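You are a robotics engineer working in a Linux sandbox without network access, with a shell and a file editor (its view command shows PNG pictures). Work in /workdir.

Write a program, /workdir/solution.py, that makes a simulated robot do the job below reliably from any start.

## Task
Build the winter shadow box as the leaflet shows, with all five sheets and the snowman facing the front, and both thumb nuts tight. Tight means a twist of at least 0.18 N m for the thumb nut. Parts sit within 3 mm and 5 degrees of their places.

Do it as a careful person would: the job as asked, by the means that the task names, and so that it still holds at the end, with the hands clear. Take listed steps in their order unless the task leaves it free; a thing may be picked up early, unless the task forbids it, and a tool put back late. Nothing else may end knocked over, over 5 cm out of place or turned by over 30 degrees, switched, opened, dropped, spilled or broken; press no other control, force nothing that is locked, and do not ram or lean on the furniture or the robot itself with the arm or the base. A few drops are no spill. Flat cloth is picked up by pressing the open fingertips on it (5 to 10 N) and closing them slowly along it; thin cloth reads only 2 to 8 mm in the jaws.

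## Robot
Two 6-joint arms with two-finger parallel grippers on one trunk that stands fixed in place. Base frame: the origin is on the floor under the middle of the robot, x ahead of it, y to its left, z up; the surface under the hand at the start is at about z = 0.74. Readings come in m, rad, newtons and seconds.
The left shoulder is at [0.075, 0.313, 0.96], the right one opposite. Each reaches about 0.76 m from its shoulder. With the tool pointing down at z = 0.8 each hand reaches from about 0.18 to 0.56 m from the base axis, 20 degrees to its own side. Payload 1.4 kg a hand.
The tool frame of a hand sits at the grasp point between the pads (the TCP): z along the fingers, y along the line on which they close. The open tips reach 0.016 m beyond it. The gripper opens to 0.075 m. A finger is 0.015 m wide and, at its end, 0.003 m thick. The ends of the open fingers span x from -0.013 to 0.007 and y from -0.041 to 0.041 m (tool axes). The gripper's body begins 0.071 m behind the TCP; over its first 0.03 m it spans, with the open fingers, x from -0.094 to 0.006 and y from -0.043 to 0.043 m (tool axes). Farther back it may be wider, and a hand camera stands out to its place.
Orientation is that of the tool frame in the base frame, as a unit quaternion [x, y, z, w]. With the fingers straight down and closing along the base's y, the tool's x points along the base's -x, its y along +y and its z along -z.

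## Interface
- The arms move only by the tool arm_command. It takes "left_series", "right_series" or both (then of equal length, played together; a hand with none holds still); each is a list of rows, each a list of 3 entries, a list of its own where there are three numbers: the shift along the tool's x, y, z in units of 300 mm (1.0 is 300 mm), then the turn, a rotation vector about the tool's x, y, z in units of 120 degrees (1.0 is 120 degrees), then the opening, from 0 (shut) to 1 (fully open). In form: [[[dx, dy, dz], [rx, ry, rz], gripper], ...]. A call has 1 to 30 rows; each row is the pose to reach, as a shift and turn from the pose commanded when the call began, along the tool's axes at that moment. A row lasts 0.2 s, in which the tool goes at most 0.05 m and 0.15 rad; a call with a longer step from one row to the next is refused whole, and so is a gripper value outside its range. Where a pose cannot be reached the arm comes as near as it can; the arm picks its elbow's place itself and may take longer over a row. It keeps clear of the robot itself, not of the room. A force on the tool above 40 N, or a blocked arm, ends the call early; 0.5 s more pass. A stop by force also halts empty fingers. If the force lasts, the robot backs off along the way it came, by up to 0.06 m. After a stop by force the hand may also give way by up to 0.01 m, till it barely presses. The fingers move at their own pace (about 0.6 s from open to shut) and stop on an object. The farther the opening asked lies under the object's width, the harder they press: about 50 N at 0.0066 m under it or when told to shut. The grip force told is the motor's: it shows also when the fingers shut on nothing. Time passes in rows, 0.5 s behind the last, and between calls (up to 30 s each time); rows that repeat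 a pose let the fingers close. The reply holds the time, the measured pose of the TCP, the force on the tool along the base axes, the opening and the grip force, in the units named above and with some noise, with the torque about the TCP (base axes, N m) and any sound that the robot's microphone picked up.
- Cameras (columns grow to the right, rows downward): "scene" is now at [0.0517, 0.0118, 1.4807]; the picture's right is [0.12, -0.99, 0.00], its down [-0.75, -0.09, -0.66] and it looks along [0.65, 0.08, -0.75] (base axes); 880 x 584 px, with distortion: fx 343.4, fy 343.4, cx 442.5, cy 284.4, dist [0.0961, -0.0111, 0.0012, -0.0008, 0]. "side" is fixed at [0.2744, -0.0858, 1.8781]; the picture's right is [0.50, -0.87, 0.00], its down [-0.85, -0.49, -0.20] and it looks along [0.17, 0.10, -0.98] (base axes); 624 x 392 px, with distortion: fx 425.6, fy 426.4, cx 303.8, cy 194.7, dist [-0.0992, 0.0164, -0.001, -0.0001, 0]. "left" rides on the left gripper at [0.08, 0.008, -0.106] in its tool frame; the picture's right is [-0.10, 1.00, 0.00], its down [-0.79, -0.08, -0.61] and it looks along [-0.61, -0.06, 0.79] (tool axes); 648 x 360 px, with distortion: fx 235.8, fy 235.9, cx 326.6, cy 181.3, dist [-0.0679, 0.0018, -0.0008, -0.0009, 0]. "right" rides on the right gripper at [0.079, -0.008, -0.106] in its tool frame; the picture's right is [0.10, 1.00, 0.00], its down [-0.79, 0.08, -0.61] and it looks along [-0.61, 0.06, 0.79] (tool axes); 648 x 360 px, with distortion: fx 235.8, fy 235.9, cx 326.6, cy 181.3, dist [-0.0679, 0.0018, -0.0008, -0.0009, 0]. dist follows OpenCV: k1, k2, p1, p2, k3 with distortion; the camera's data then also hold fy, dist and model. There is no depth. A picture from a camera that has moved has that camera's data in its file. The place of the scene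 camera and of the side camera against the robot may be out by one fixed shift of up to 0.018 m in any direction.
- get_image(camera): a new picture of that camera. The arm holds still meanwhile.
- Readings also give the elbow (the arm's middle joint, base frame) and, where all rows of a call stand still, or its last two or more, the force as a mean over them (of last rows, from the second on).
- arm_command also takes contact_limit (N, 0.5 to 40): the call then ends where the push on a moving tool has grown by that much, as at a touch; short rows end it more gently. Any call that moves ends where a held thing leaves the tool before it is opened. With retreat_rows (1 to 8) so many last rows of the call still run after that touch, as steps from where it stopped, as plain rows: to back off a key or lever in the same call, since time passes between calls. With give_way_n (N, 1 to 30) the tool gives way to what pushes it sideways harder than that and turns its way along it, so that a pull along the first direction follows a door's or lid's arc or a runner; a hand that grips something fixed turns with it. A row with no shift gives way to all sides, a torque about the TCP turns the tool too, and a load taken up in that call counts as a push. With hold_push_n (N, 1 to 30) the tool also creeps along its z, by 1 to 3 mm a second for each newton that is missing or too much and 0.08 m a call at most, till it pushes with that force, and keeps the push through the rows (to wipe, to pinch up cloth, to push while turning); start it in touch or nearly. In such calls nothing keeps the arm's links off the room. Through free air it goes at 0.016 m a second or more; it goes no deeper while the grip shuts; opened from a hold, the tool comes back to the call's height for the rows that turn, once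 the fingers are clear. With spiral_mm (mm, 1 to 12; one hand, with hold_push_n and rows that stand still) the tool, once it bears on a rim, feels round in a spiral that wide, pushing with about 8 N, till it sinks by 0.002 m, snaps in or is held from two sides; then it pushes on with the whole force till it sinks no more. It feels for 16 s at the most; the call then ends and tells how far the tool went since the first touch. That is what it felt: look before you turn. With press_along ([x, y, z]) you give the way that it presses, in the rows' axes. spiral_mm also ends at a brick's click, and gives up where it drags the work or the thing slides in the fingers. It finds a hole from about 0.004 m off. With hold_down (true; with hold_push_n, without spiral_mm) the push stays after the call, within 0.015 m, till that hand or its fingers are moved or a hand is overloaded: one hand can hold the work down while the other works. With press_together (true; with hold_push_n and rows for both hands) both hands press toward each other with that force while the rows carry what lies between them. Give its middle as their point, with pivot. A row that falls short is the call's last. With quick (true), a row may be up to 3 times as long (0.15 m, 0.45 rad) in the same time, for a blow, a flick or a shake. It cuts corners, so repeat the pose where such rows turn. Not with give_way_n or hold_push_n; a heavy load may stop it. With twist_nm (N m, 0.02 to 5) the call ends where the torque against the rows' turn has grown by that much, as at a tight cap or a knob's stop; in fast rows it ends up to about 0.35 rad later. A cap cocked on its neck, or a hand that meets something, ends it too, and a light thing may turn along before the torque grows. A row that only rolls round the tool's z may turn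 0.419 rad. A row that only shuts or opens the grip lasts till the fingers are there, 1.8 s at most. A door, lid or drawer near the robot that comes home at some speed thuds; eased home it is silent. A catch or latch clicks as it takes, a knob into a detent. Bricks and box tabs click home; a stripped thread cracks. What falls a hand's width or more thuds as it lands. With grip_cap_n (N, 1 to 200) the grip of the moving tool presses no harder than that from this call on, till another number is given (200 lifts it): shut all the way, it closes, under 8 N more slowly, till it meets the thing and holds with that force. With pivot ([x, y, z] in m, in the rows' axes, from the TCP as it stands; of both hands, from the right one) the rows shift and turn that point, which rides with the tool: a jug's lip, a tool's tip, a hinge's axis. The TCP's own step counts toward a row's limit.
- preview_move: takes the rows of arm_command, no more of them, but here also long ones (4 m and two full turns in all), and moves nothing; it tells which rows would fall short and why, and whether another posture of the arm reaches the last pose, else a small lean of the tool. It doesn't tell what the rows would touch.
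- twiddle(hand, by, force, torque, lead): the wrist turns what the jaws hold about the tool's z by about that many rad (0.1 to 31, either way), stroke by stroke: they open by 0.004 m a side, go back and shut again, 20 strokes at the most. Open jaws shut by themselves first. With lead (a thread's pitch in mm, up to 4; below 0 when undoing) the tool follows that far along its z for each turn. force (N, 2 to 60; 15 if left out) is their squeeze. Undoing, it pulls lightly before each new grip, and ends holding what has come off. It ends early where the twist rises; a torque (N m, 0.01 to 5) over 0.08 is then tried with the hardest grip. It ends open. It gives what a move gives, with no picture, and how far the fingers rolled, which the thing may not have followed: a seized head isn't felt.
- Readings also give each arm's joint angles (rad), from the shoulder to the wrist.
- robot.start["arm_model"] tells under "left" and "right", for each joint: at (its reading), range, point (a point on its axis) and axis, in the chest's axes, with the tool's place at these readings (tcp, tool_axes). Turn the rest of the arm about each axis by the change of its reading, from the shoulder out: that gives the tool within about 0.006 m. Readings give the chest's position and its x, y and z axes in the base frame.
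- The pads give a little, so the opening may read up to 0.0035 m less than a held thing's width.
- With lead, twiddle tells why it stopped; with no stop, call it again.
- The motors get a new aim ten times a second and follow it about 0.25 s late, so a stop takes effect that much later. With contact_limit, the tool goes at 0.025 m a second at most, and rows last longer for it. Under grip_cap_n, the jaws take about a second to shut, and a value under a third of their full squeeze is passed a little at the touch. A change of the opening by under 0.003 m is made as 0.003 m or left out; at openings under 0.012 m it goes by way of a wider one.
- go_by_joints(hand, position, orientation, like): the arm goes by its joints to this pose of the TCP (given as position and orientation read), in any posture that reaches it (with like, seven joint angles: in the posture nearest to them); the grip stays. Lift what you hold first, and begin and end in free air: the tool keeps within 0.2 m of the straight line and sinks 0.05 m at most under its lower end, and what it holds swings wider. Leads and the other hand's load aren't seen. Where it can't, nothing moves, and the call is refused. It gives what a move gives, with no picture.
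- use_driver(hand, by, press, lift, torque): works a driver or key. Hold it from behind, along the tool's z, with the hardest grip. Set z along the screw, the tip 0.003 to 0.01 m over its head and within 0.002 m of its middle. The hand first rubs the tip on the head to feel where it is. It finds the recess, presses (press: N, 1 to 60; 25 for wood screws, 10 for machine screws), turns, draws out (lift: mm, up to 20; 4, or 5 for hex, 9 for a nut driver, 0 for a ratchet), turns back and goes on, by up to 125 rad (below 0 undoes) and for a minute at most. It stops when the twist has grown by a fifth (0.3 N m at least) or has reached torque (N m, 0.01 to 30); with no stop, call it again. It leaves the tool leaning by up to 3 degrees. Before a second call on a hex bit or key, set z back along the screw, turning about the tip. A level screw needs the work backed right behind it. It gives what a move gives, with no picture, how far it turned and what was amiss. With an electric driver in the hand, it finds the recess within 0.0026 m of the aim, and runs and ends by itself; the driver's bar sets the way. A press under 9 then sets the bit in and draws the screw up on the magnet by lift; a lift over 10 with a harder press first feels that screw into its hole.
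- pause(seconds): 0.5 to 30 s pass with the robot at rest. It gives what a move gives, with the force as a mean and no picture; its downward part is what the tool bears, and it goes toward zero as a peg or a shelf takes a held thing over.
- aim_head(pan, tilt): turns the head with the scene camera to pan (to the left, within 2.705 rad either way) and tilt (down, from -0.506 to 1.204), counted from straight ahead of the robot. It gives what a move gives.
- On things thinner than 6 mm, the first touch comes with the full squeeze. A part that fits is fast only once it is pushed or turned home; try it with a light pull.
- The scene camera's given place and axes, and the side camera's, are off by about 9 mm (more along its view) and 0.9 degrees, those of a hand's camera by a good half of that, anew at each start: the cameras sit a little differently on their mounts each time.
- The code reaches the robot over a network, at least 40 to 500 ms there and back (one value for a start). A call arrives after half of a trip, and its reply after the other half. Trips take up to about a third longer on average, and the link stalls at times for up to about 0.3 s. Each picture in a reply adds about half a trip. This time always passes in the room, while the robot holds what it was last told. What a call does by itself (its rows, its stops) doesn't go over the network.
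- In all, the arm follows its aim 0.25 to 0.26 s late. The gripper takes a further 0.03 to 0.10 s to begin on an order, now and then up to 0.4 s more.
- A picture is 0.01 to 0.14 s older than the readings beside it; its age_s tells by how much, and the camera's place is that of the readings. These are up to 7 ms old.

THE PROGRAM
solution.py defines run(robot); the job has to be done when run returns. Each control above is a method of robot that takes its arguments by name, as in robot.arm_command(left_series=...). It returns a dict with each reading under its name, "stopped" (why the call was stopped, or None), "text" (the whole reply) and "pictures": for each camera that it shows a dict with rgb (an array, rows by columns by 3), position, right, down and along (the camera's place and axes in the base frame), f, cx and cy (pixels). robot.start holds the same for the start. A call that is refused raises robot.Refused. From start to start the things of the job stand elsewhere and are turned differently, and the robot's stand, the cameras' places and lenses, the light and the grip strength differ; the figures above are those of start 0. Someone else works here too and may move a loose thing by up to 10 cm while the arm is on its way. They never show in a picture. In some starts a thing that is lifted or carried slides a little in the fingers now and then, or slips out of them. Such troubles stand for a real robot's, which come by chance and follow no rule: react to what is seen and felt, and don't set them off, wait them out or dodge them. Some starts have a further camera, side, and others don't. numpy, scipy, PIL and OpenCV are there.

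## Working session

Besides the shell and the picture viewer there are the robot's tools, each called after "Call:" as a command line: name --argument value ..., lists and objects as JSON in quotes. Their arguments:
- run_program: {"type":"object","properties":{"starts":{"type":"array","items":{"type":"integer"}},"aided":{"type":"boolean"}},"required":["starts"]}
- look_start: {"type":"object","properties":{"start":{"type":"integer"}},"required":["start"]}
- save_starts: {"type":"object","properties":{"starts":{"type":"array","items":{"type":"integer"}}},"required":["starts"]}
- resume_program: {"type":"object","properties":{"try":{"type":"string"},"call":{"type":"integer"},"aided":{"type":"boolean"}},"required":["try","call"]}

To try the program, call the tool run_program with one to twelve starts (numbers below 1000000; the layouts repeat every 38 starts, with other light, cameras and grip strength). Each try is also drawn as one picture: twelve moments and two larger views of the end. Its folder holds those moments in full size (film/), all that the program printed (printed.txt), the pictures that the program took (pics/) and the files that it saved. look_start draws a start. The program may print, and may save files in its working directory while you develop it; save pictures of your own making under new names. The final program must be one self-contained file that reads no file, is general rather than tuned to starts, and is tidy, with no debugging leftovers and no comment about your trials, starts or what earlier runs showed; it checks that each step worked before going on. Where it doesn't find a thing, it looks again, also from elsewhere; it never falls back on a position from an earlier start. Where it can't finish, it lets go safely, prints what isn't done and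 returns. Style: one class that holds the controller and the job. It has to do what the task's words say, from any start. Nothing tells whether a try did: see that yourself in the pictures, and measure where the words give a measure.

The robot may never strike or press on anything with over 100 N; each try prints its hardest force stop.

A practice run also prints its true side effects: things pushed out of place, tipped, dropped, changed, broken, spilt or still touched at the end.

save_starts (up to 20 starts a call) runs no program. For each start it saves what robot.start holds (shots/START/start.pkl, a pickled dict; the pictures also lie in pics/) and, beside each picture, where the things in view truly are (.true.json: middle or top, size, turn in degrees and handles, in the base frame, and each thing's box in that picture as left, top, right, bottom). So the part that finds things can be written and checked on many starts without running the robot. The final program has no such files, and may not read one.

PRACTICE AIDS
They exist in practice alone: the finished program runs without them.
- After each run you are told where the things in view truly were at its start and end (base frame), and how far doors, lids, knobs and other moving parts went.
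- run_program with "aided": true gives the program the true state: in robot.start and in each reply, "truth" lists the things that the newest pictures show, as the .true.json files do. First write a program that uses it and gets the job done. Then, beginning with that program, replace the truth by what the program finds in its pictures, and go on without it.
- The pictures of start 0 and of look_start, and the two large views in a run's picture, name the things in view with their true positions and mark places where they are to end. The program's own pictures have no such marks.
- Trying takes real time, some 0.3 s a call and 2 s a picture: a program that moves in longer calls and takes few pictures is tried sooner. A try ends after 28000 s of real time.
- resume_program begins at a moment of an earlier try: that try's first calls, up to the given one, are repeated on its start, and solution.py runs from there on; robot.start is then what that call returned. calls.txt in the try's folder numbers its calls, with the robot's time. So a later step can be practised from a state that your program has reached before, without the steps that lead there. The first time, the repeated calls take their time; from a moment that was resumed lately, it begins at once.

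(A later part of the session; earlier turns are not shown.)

```bash
cd /workdir; cat > base.py <<'E'
import pickle
import numpy as np, cv2
from scipy.spatial.transform import Rotation as Rot
def rv(v): return Rot.from_rotvec(v).as_matrix()
def log(R): return Rot.from_matrix(R).as_rotvec()
def down(yaw=0,pitch=0,roll=0):
    return rv([0,0,np.radians(yaw)])@np.diag([-1.,1,-1])@rv([0,-np.radians(pitch),0])@rv([np.radians(roll),0,0])
def face(sgn,lean,beta,psi=0):
    return rv([0,0,np.radians(psi)])@rv([0,-np.radians(beta),0])@rv([np.radians(lean),0,0])@down(90*sgn)
class B:
    def __init__(s,robot):
        s.r=robot; s.last=robot.start; s.cmd={h:s.pose(h) for h in('left','right')}; s.op={h:s.last[h+'_opening']/0.075 for h in s.cmd}
        s.rec=[]
    def pose(s,h): return np.array(s.last[h+'_position']),Rot.from_quat(s.last[h+'_orientation']).as_matrix()
    def move(s,h,p=None,R=None,op=None,step=0.035,turn=0.12,hold=1,**kw):
        p0,R0=s.cmd[h]; p=p0 if p is None else np.array(p,float); R=R0 if R is None else R
        if op is not None: s.op[h]=min(1,op/0.075)
        d=R0.T@(p-p0); w=log(R0.T@R); n=int(max(1,np.ceil(np.linalg.norm(d)/step),np.ceil(np.linalg.norm(w)/turn)))
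        if n+hold>30:
            s.move(h,(p+p0)/2,R0@rv(w/2),None,step,turn,0,**kw); return s.move(h,p,R,None,step,turn,hold,**kw)
        rows=[[list(d*min(1,k/n)/0.3),list(w*min(1,k/n)/np.radians(120)),s.op[h]] for k in range(1,n+1+hold)]
        s.last=s.r.arm_command(**{h+'_series':rows},**kw); s.cmd[h]=(p,R)
        pm,Rm=s.pose(h)
        print(h,'t=%.1f'%s.last['clock'],'to',p.round(4),'err',((pm-p)*1000).round(1),np.degrees(log(Rm@R.T)).round(1),'F',s.last[h+'_ft_force'],'op',s.last[h+'_opening'],s.last['stopped'],list(s.last.get('pictures',{})))
        return s.last
    def pic(s,c,tag=''):
        r=s.r.get_image(camera=c); s.rec.append((tag,c,r)); return r['pictures'][c]
    def dump(s): pickle.dump((s.r.start,s.rec),open('rec.pkl','wb'))
E
cat > e1.py <<'E'
def run(robot):
    b=B(robot)
    r=b.move('right',[0.45,-0.3,0.98],down(0,20)); print(r['text']); print(list(r))
    b.pic('right'); print(b.rec[-1][2]['text'])
    for p,pit in (([0.70,-0.28,0.96],48),([0.76,-0.18,0.98],55),([0.76,-0.38,0.98],55),([0.72,-0.38,0.90],52),([0.72,-0.2,0.90],52)):
        b.move('right',p,down(0,pit)); b.pic('right')
    b.move('right',[0.55,-0.2,0.95],down(0,20)); b.pic('right')
    b.move('right',[0.55,0.0,0.95],down(20,30)); b.pic('right')
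    b.move('right',[0.58,0.03,0.92],down(20,45)); b.pic('right')
    b.move('right',[0.62,0.0,0.92],down(30,40)); b.pic('right')
    b.move('right',[0.50,0.0,0.90],down(10,55)); b.pic('right')
    b.move('right',[0.42,-0.2,0.95],down(0,20)); b.pic('right')
    b.move('right',[0.3,-0.4,0.99],down(0,0))
    b.move('left',[0.45,0.27,0.95],down(0,30)); b.pic('left')
    b.move('left',[0.43,0.27,0.86],down(0,60)); b.pic('left')
    b.move('left',[0.45,0.27,0.95],down(0,30))
    b.move('left',[0.62,0.27,0.92],down(0,30)); b.pic('left')
    b.move('left',[0.55,0.33,0.92],down(-60,30)); b.pic('left')
    b.move('left',[0.53,0.3,0.92],down(-90,0)); b.pic('left')
    b.move('left',op=0.02,hold=4); b.pic('left')
    b.move('left',op=0.0,hold=4); b.pic('left'); b.pic('scene')
    b.dump()
E
cat base.py e1.py > solution.py
```

```text
(no output)
```

Call:
run_program --starts '[0]' --aided true

```text
start 0: the program ran to its end; ended at 41 s after 41 calls; force stops 0; side effects: none; picture: runs/003_start0/film.png
truly, at the start (base frame, m): night sky sheet middle [0.532, 0.273, 0.799], turned -90.0 degrees; village sheet middle [0.667, 0.273, 0.799], turned -90.0 degrees; fir wood sheet middle [0.487, 0.273, 0.799], turned -90.0 degrees; snowdrift sheet middle [0.622, 0.273, 0.799], turned -90.0 degrees; front arch sheet middle [0.577, 0.273, 0.799], turned -90.0 degrees; shadow box roof middle [0.635, -0.19, 0.764], turned -90.0 degrees; wooden snowman figure middle [0.534, -0.317, 0.778], turned -35.0 degrees; wooden fir figure middle [0.481, -0.225, 0.779], turned 16.0 degrees; thumb nut middle [0.517, -0.089, 0.755], turned -142.0 degrees; thumb nut middle [0.473, -0.147, 0.755], turned -92.0 degrees
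truly, at the end (base frame, m): night sky sheet middle [0.532, 0.273, 0.799], turned -90.0 degrees; village sheet middle [0.667, 0.273, 0.799], turned -90.0 degrees; fir wood sheet middle [0.487, 0.273, 0.799], turned -90.0 degrees; snowdrift sheet middle [0.622, 0.273, 0.799], turned -90.0 degrees; front arch sheet middle [0.577, 0.273, 0.799], turned -90.0 degrees; shadow box roof middle [0.635, -0.19, 0.764], turned -90.0 degrees; wooden snowman figure middle [0.534, -0.317, 0.778], turned -35.0 degrees; wooden fir figure middle [0.481, -0.225, 0.779], turned 16.0 degrees; thumb nut middle [0.517, -0.089, 0.755], turned -142.0 degrees; thumb nut middle [0.473, -0.147, 0.755], turned -92.0 degrees; shadow box frame middle [0.563, 0.038, 0.815], turned -90.0 degrees; shadow box board middle [0.577, 0.038, 0.751], turned -90.0 degrees
int angles', 'left_elbow', 'right_position', 'right_orientation', 'right_ft_force', 'right_ft_torque', 'right_opening', 'right_gripper_force', 'right_joint angles', 'right_elbow', "right joints allow a turn about the tool's z of", 'chest position', 'chest axes', 'head pan, tilt', 'truth', 'pictures']
taken
right t=4.7 to [ 0.7  -0.28  0.96] err [-2.8 -3.  11. ] [-0.3 -0.7  0.4] F [-6.4, -0.3, -0.7] op 0.075 None []
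right t=5.6 to [ 0.76 -0.18  0.98] err [-45.9 -81.9  -2.9] [-0.3  3.6  0.8] F [-2.3, 0.9, 0.6] op 0.075 None []
right t=7.1 to [ 0.76 -0.38  0.98] err [-51.7   3.8 -17.8] [ 0.   5.5 -1.5] F [-1.8, 0.5, -0.5] op 0.075 None []
right t=8.6 to [ 0.72 -0.38  0.9 ] err [-65.1   9.3 -24.1] [ 0.2  7.1 -0.7] F [2.1, -0.1, -1.3] op 0.075 None []
right t=10.7 to [ 0.72 -0.2   0.9 ] err [-59.9  11.1  -4.9] [0.1 4.1 1.3] F [-6.7, -2.3, -0.2] op 0.075 None []
right t=12.8 to [ 0.55 -0.2   0.95] err [-53.    2.4 -13.2] [-1.   6.7 -0.1] F [0.9, -0.4, -2.0] op 0.075 None []
right t=14.9 to [0.55 0.   0.95] err [-53.5   8.9  11.1] [0.9 4.9 0.5] F [-6.3, -4.4, -2.7] op 0.075 None []
right t=16.4 to [0.58 0.03 0.92] err [-58.4   5.3 -14. ] [-1.4  7.9  0.2] F [4.7, 3.9, 0.1] op 0.075 None []
right t=17.6 to [0.62 0.   0.92] err [-54.1   5.    1.2] [ 0.6  4.1 -1.7] F [-6.9, -3.8, -1.9] op 0.075 None []
right t=19.3 to [0.5 0.  0.9] err [-62.4   6.5  -4.9] [-2.   7.7  1.6] F [2.8, 3.3, -0.7] op 0.075 None []
right t=21.6 to [ 0.42 -0.2   0.95] err [-53.3   9.    2.7] [-0.9  6.2 -1. ] F [-0.3, 0.0, -1.5] op 0.075 None []
right t=23.9 to [ 0.3  -0.4   0.99] err [-48.4  11.7  18.6] [ 0.5  5.8 -0.9] F [-1.4, 0.7, -1.8] op 0.075 None []
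left t=26.5 to [0.45 0.27 0.95] err [-11.    0.3  -2.2] [-0.3  1.6 -0.8] F [-2.6, 0.9, -0.5] op 0.075 None []
left t=28.4 to [0.43 0.27 0.86] err [-2.1  0.2 -0.9] [-0.5  1.7  0.1] F [0.8, 1.2, 2.0] op 0.075 None []
left t=30.3 to [0.45 0.27 0.95] err [ 4.  -2.2  2.4] [ 0.7 -2.  -0.7] F [-4.2, -0.6, -1.3] op 0.075 None []
left t=32.0 to [0.62 0.27 0.92] err [ 1.3 -5.4  3.4] [ 0.2 -1.2  0.1] F [-7.4, 0.0, -2.0] op 0.075 None []
left t=34.7 to [0.55 0.33 0.92] err [-1.4 -0.4 -8.4] [0.6 1.1 1.1] F [-2.4, -0.2, -1.9] op 0.075 None []
left t=37.0 to [0.53 0.3  0.92] err [ 1.3 -1.3  6. ] [-1.2 -1.1  0.8] F [-5.2, 1.3, -1.2] op 0.075 None []
left t=39.1 to [0.53 0.3  0.92] err [ 1.8 -0.1  6.3] [-0.7 -1.2  0.6] F [0.5, 0.9, 1.3] op 0.0202 None []
left t=41.0 to [0.53 0.3  0.92] err [ 1.6 -0.1  6.1] [-0.7 -1.1  0.6] F [-0.9, 1.0, 0.5] op 0.0 None []
```

```bash
cd /workdir; ls -R runs/003_start0 | head -100; head -c 3500 runs/003_start0/printed.txt; cat runs/003_start0/calls.txt | head -12
```

```text
runs/003_start0:
calls.txt
film
film.png
pics
printed.txt
rec.pkl
solution.py

runs/003_start0/film:
00_0s.png
01_6s.png
02_11s.png
03_11s.png
04_16s.png
05_22s.png
06_28s.png
07_35s.png
08_41s.png
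09_41s.png
10_41s.png
11_41s.png

runs/003_start0/pics:
000_left.json
000_left.png
000_right.json
000_right.png
000_scene.json
000_scene.png
000_side.json
000_side.png
002_right.json
002_right.png
004_right.json
004_right.png
007_right.json
007_right.png
009_right.json
009_right.png
011_right.json
011_right.png
014_right.json
014_right.png
016_right.json
016_right.png
018_right.json
018_right.png
021_right.json
021_right.png
023_right.json
023_right.png
025_right.json
025_right.png
028_right.json
028_right.png
031_left.json
031_left.png
034_left.json
034_left.png
037_left.json
037_left.png
040_left.json
040_left.png
042_left.json
042_left.png
044_left.json
044_left.png
047_left.json
047_left.png
048_scene.json
048_scene.png
right t=2.2 to [ 0.45 -0.3   0.98] err [-8.   1.1  0.8] [0.2 1.1 0.7] F [-4.5, 0.4, -1.9] op 0.075 None []
clock: 2.2
left_position: [0.2398, 0.4891, 0.9957]
left_orientation: [-0.003, 1.0, 0.003, -0.001]
left_ft_force: [0.8, -0.5, -0.4]
left_ft_torque: [-0.01, -0.01, 0.0]
left_opening: 0.075
left_gripper_force: 0.0
left_joint angles: [-0.7, 0.079, 0.0, 1.682, 1.379, 1.576, -0.693]
left_elbow: [0.091, 0.326, 1.223]
right_position: [0.442, -0.2989, 0.9808]
right_orientation: [-0.006, 0.986, 0.003, 0.164]
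right_ft_force: [-4.5, 0.4, -1.9]
right_ft_torque: [0.01, 0.03, 0.04]
right_opening: 0.075
right_gripper_force: 0.1
right_joint angles: [0.002, 0.281, 0.0, 1.494, 1.035, 1.564, -0.01]
right_elbow: [0.1531, -0.3, 1.2139]
right joints allow a turn about the tool's z of: [2.094, -2.094]
chest position: [-0.0002, 0.0001, 0.96]
chest axes: [[1.0, 0.0, 0.0], [0.0, 1.0, 0.0], [0.0, 0.0, 1.0]]
head pan, tilt: [0.12, 0.85]
['stopped', 'text', 'clock', 'left_position', 'left_orientation', 'left_ft_force', 'left_ft_torque', 'left_opening', 'left_gripper_force', 'left_joint angles', 'left_elbow', 'right_position', 'right_orientation', 'right_ft_force', 'right_ft_torque', 'right_opening', 'right_gripper_force', 'right_joint angles', 'right_elbow', "right joints allow a turn about the tool's z of", 'chest position', 'chest axes', 'head pan, tilt', 'truth', 'pictures']
taken
right t=4.7 to [ 0.7  -0.28  0.96] err [-2.8 -3.  11. ] [-0.3 -0.7  0.4] F [-6.4, -0.3, -0.7] op 0.075 None []
right t=5.6 to [ 0.76 -0.18  0.98] err [-45.9 -81.9  -2.9] [-0.3  3.6  0.8] F [-2.3, 0.9, 0.6] op 0.075 None []
right t=7.1 to [ 0.76 -0.38  0.98] err [-51.7   3.8 -17.8] [ 0.   5.5 -1.5] F [-1.8, 0.5, -0.5] op 0.075 None []
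right t=8.6 to [ 0.72 -0.38  0.9 ] err [-65.1   9.3 -24.1] [ 0.2  7.1 -0.7] F [2.1, -0.1, -1.3] op 0.075 None []
right t=10.7 to [ 0.72 -0.2   0.9 ] err [-59.9  11.1  -4.9] [0.1 4.1 1.3] F [-6.7, -2.3, -0.2] op 0.075 None []
right t=12.8 to [ 0.55 -0.2   0.95] err [-53.    2.4 -13.2] [-1.   6.7 -0.1] F [0.9, -0.4, -2.0] op 0.075 None []
right t=14.9 to [0.55 0.   0.95] err [-53.5   8.9  11.1] [0.9 4.9 0.5] F [-6.3, -4.4, -2.7] op 0.075 None []
right t=16.4 to [0.58 0.03 0.92] err [-58.4   5.3 -14. ] [-1.4  7.9  0.2] F [4.7, 3.9, 0.1] op 0.075 None []
right t=17.6 to [0.62 0.   0.92] err [-54.1   5.    1.2] [ 0.6  4.1 -1.7] F [-6.9, -3.8, -1.9] op 0.075 None []
right t=19.3 to [0.5 0.  0.9] err [-62.4   6.5  -4.9] [-2.   7.7  1.6] F [2.8, 3.3, -0.7] op 0.075 None []
right t=21.6 to [ 0.42 -0.2   0.95] err [-53.3   9.    2.7] [-0.9  6.2 -1. ] F [-0.3, 0.0, -1.5] op 0.075 None []
right t=23.9 to [ 0.3  -0.4   0.99] err [-48.4  11.7  18.6] [ 0.5  5.8 -0.9] F [-1.4, 0.7, -1.8] op 0.075 None []
left t=26.5 to [0.45 0.27 0.95] err [-11.    0.3  -2.2] [-0.3  1.6 -0.8] F [-2.6, 0.9, -0.5] op 0.075 None []
left t=28.4 to [0.43 0.27 0.86] err [-2.1  0.2 -0.9] [-0.5  1.7  0.1] F [0.8, 1.2, 2.0] op 0.075 None []
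left t=30.3 to [0.45 0.27 0.95] err [ 4.  -2.2  2.4] [ 0.7 -2.  -0.7] F [-4.2, -0.6, -1.3] op 0.075 None []
left t=32.0 to [0.62 0.27 0.92] err [ 1.3 -5.4  3.4] [ 0.2 -1.2  0.1] F [-7.4, 0.0, -2.0] op 0.075 None []
left t=34.7 to [0.55 0.33 0.92] err [-1.4 -0.4 -8.4] [0.6 1.1 1.1] F [-2.4, -0.2, -1.9] op 0.075 None []
left t=37.0 to [0.53 0.3  0.92] err [ 1.3 -1.3  6. ] [-1.2 -1.1  0.8] F [-5.2, 1.3, -1.2] op 0.075 None []
left t=39.1 to [0.53 0.3  0.92] err [ 1.8 -0.1  6.3] [-0.7 -1.2  0.6] F [0.5, 0.9, 1.3] op 0.0202 None []
left t=41.0 to [0.53 0.3  0.921 2.2 s arm_command
2 2.3 s get_image
3 4.7 s arm_command
4 4.8 s get_image
5 5.6 s arm_command
6 5.7 s get_image
7 7.1 s arm_command
8 7.2 s get_image
9 8.6 s arm_command
10 8.7 s get_image
11 10.7 s arm_command
12 10.8 s get_image
```

View /workdir/runs/003_start0/film.png

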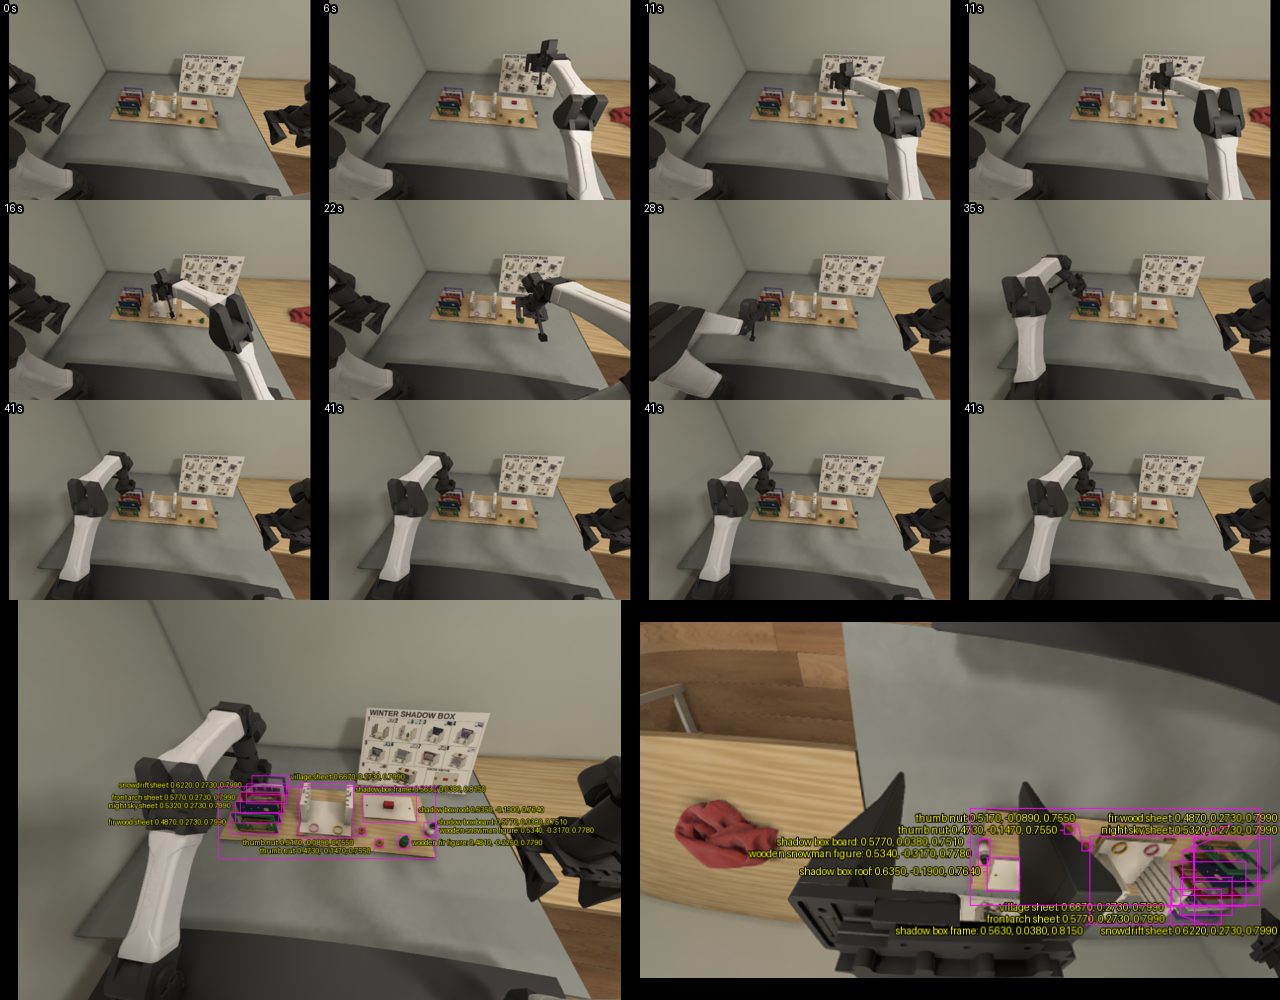

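```bash
cd /workdir; python3 - <<'E'
from common import *
st,rec=pickle.load(open('runs/003_start0/rec.pkl','rb'))
ims=[r['pictures'][c]['rgb'][::-1,::-1] for t,c,r in rec if c!='scene']
save('a',grid(ims[:12],3)); save('b',grid(ims[12:],3))
save('c',cv2.resize(ims[3],None,fx=3,fy=3,interpolation=cv2.INTER_CUBIC))
E
```

```text
(no output)
```

View /workdir/v/a.png

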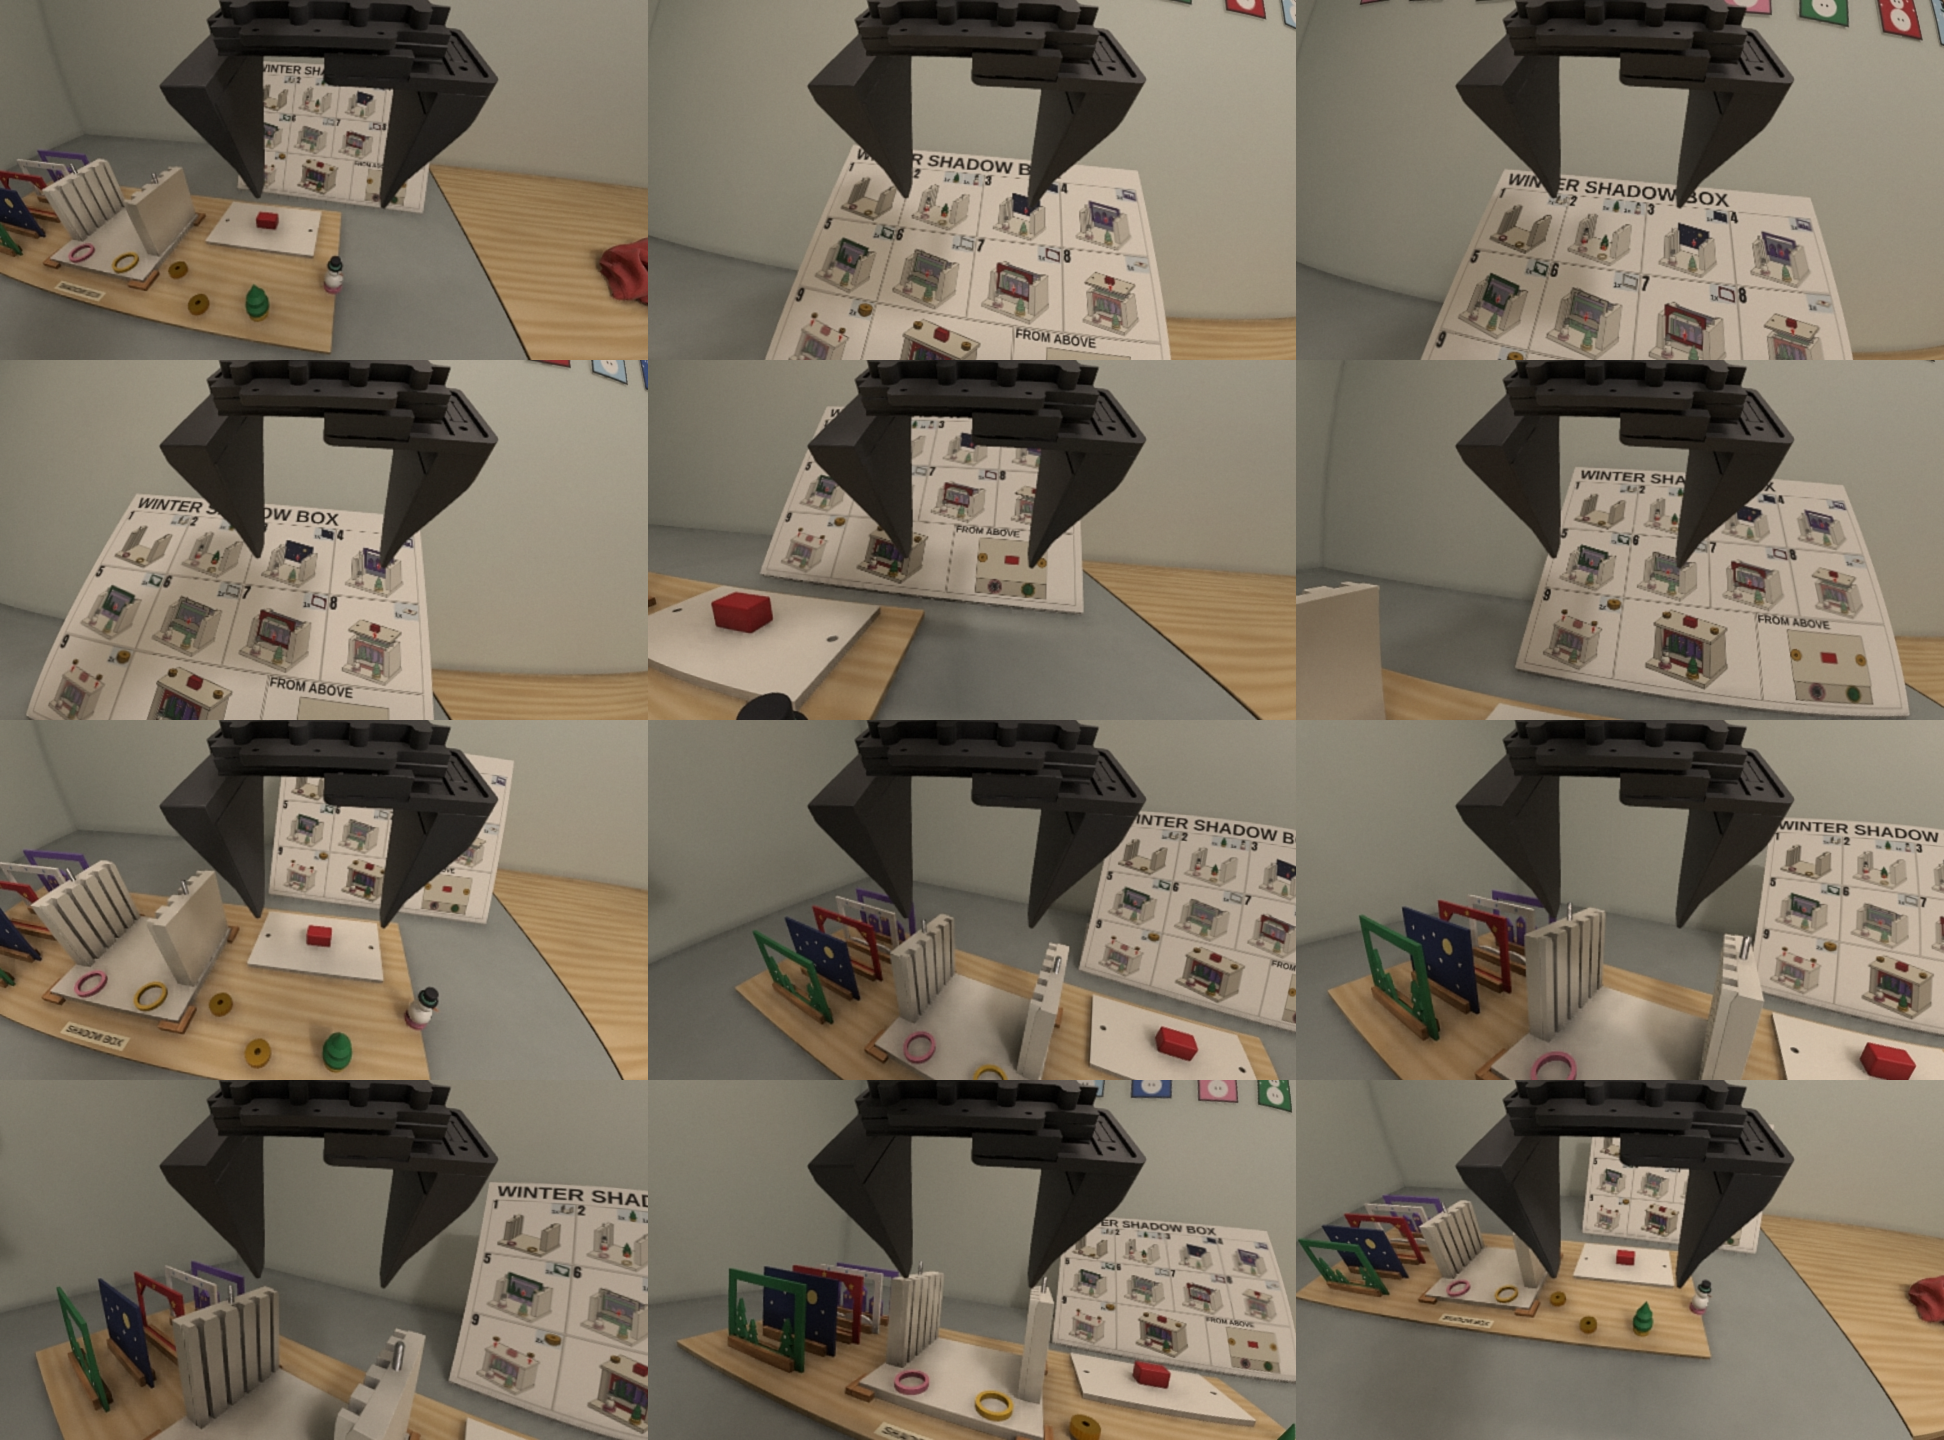

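View /workdir/v/b.png

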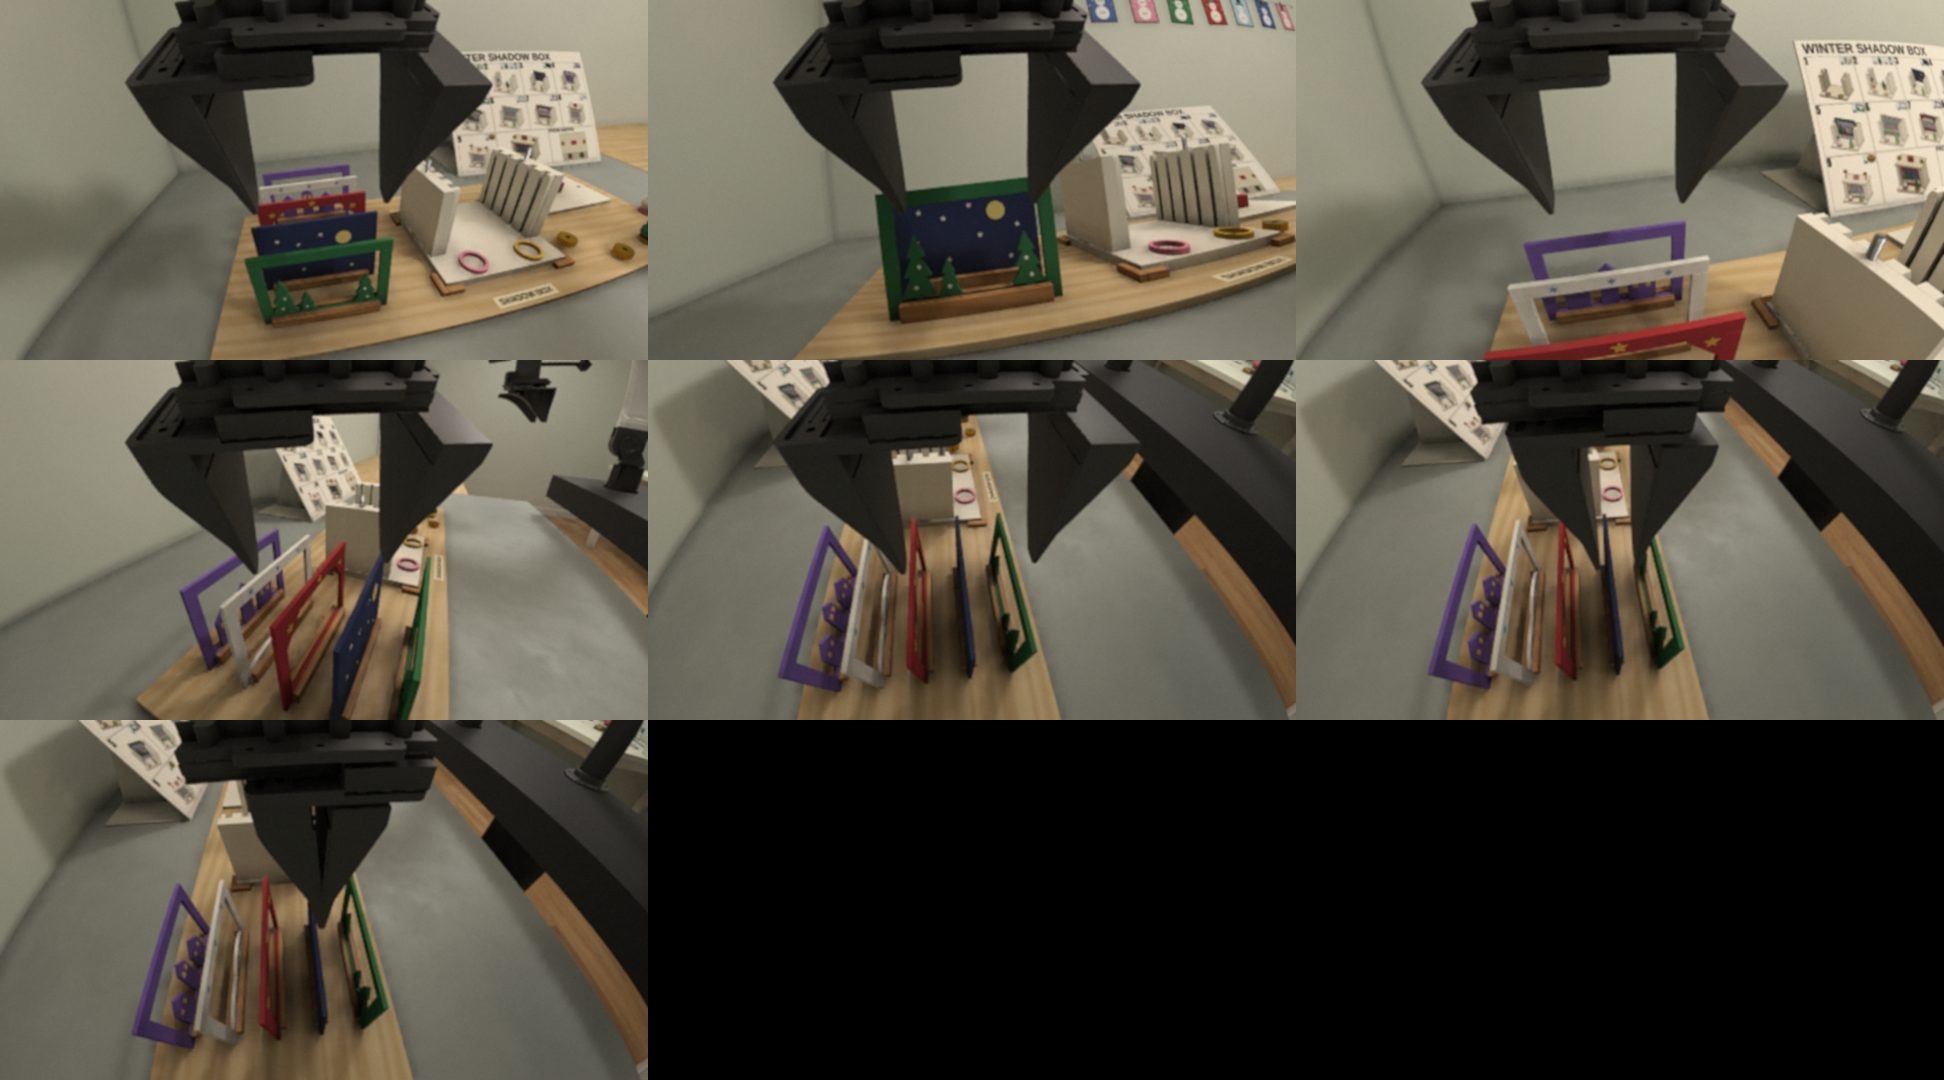

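```bash
cd /workdir; python3 - <<'E'
from common import *
st,rec=pickle.load(open('runs/003_start0/rec.pkl','rb'))
ims=[r['pictures'][c]['rgb'][::-1,::-1] for t,c,r in rec if c!='scene']
z=lambda i,x0,y0,x1,y1,f: cv2.resize(ims[i][y0:y1,x0:x1],None,fx=f,fy=f,interpolation=cv2.INTER_CUBIC)
save('a',grid([z(1,110,140,530,360,4),z(5,210,150,630,360,4)],1))
save('b',grid([z(9,150,190,450,360,4),z(8,210,160,510,360,4)],1))
E
```

```text
(no output)
```

View /workdir/v/a.png

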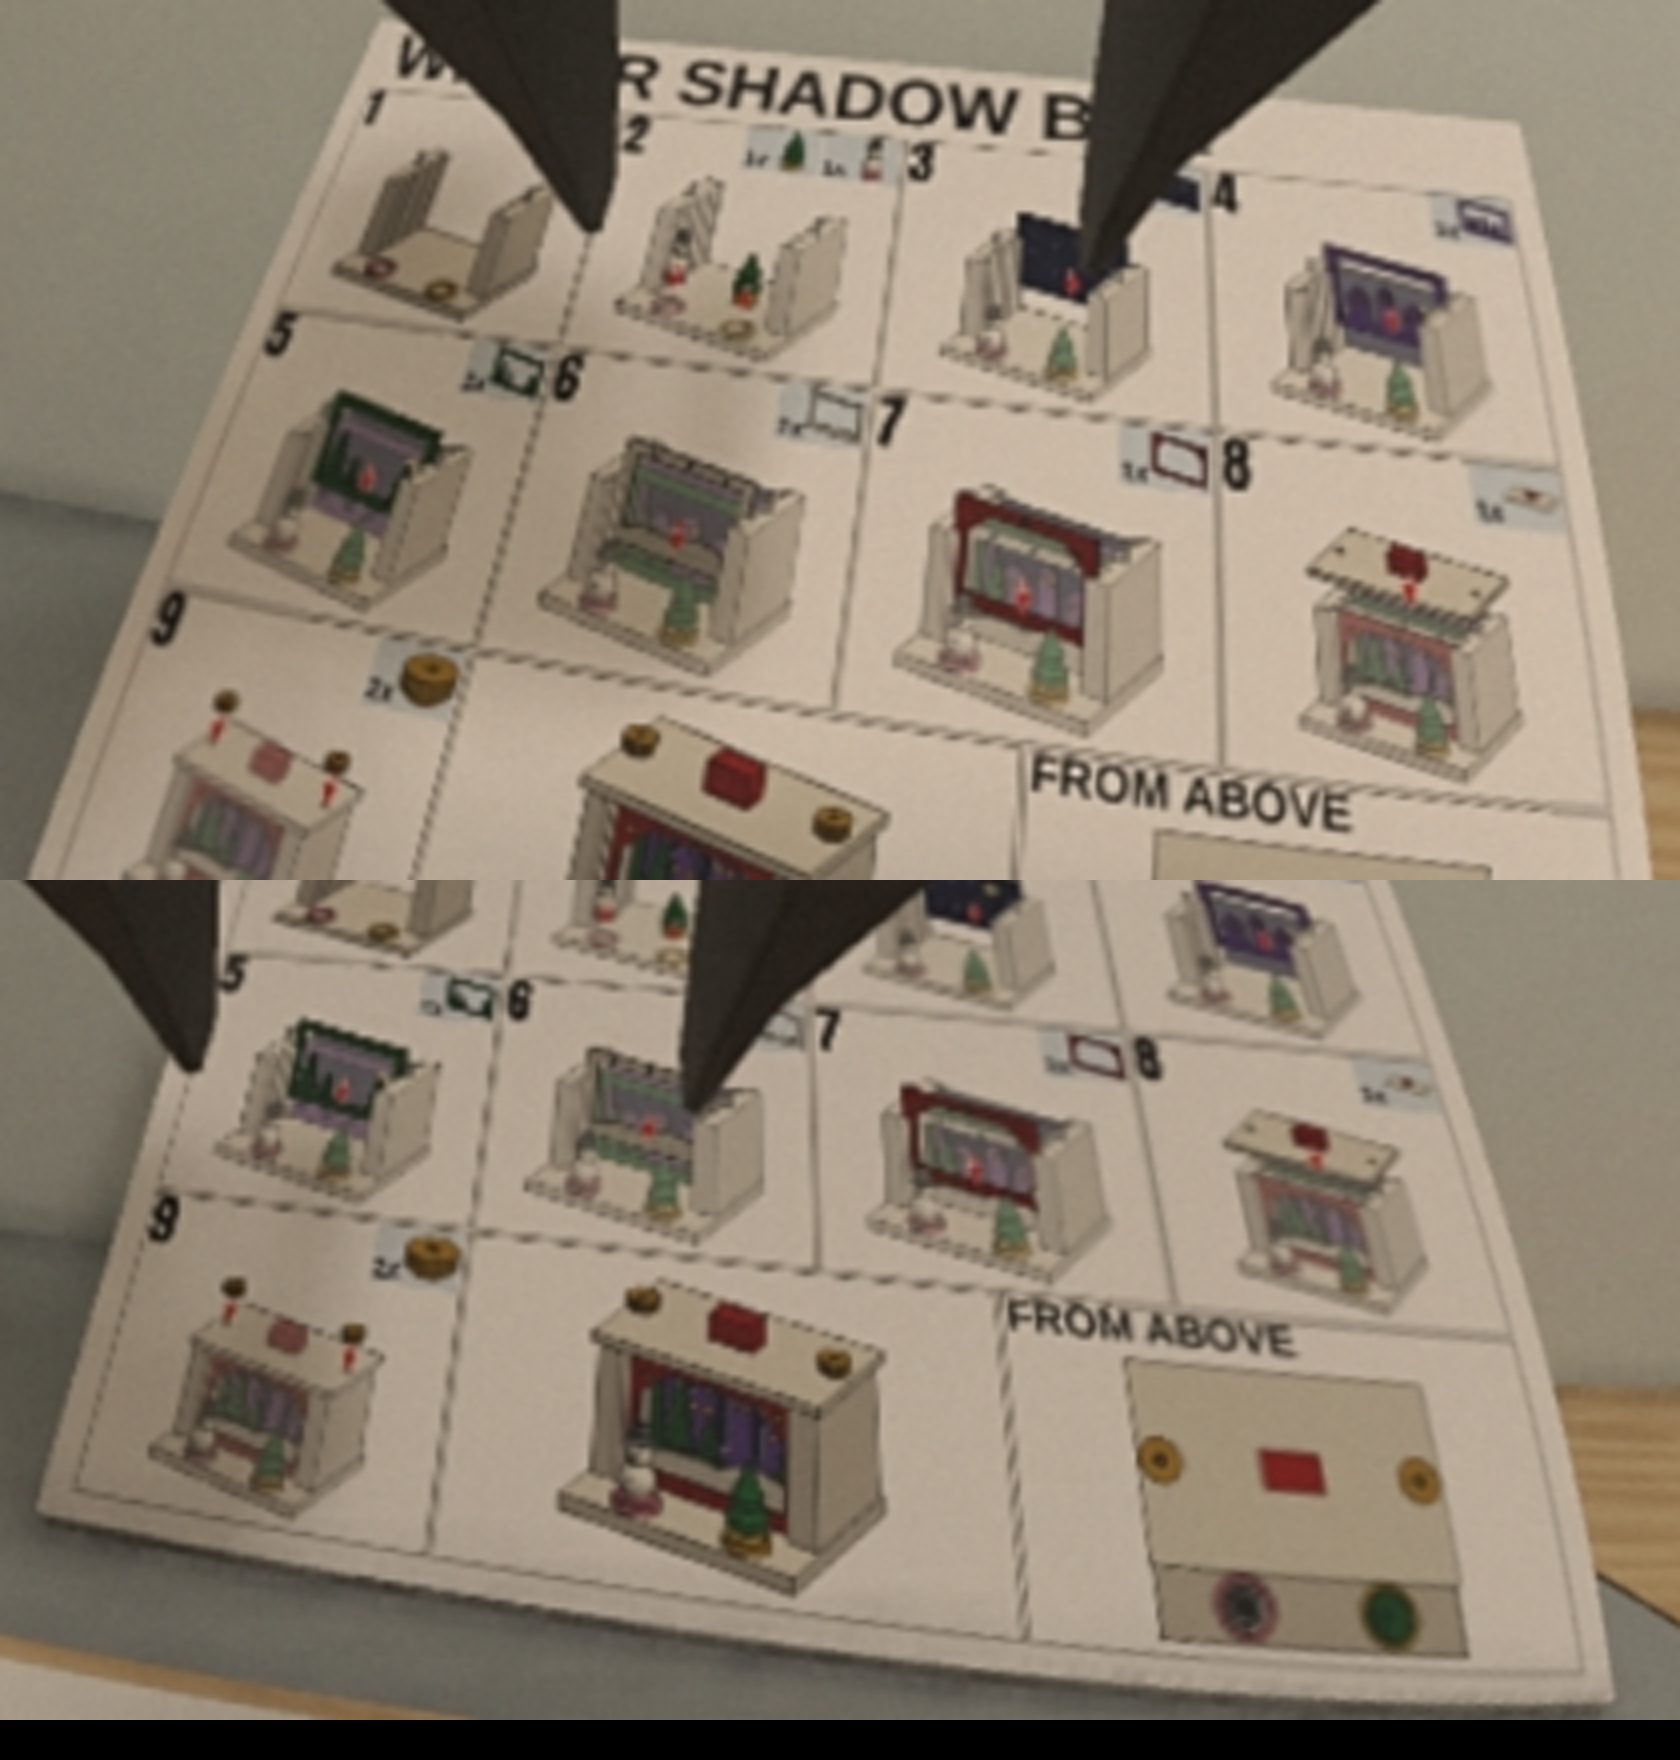

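View /workdir/v/b.png

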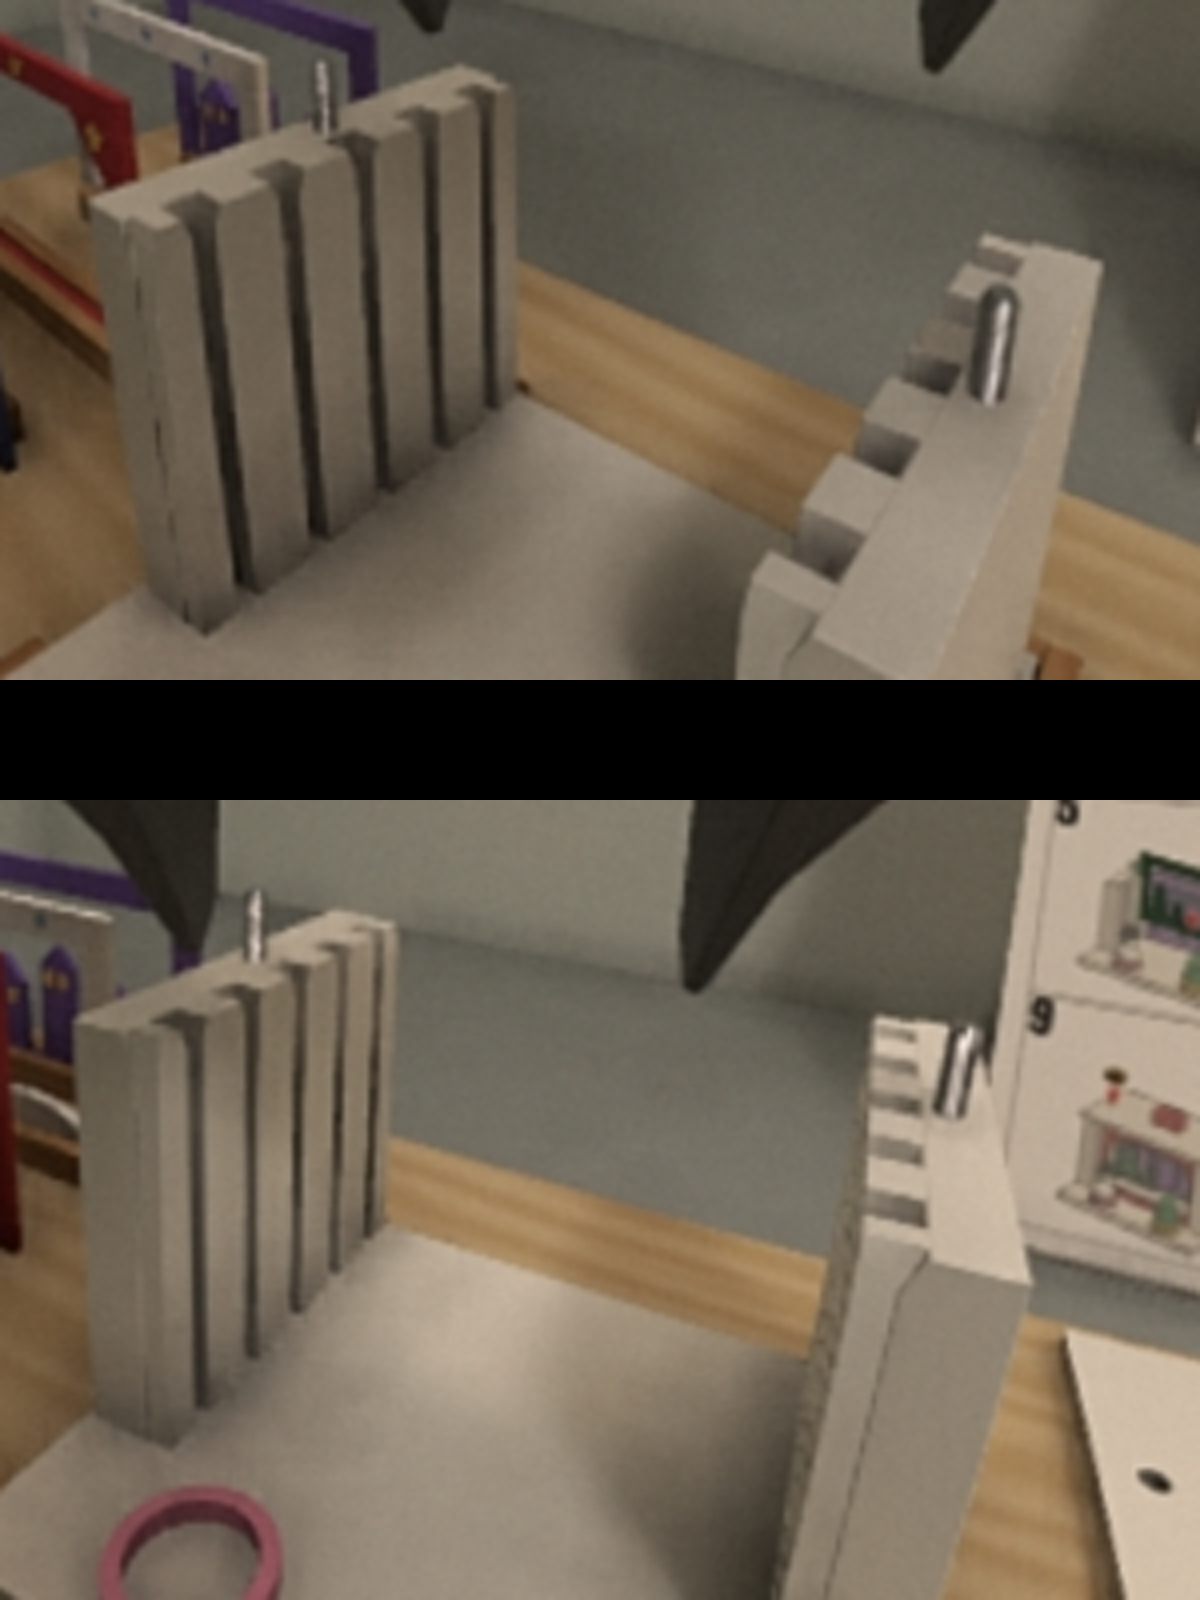

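```bash
cd /workdir; cat > e2.py <<'E'
def run(robot):
    b=B(robot)
    def tr(c='scene'):
        b.pic(c)
        for t in b.rec[-1][2]['truth']:
            if 'board' in t['name'] or 'frame' in t['name']: print('   ',t)
    b.move('right',[0.38,-0.1,0.85],down(0,15),op=0.0)
    b.move('right',[0.39,-0.1,0.79]); tr('right')
    r=b.move('right',[0.39,-0.1,0.73],step=0.005,contact_limit=6); print(r['text'])
    p,R=b.pose('right'); b.cmd['right']=(p,b.cmd['right'][1])
    b.move('right',p+[0,0,0.006])
    r=b.move('right',p+[0.085,0,0.006],step=0.005,contact_limit=20); print(r['text'][:200]); tr('right')
    p,R=b.pose('right'); b.cmd['right']=(p,b.cmd['right'][1])
    b.move('right',p+[-0.03,0,0.01]); tr('right')
    b.move('right',p+[-0.03,0,0.16],op=0.06)
    b.move('right',[0.52,0.038-0.078,0.9],down(0,35)); tr('right')
    b.move('right',[0.55,0.038-0.078,0.85],step=0.005,contact_limit=8); tr('right')
    b.move('right',op=0,hold=4); tr('right')
    r=b.move('right',[0.55,0.038-0.078,0.875],step=0.003,contact_limit=15); tr('right'); tr()
    b.move('right',[0.55,0.038-0.078,0.85],step=0.003,contact_limit=8); tr('right')
    b.move('right',op=0.06,hold=4)
    b.move('right',[0.5,0.038-0.078,0.92]); tr('right')
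    b.dump()
E
cat base.py e2.py > solution.py
```

```text
(no output)
```

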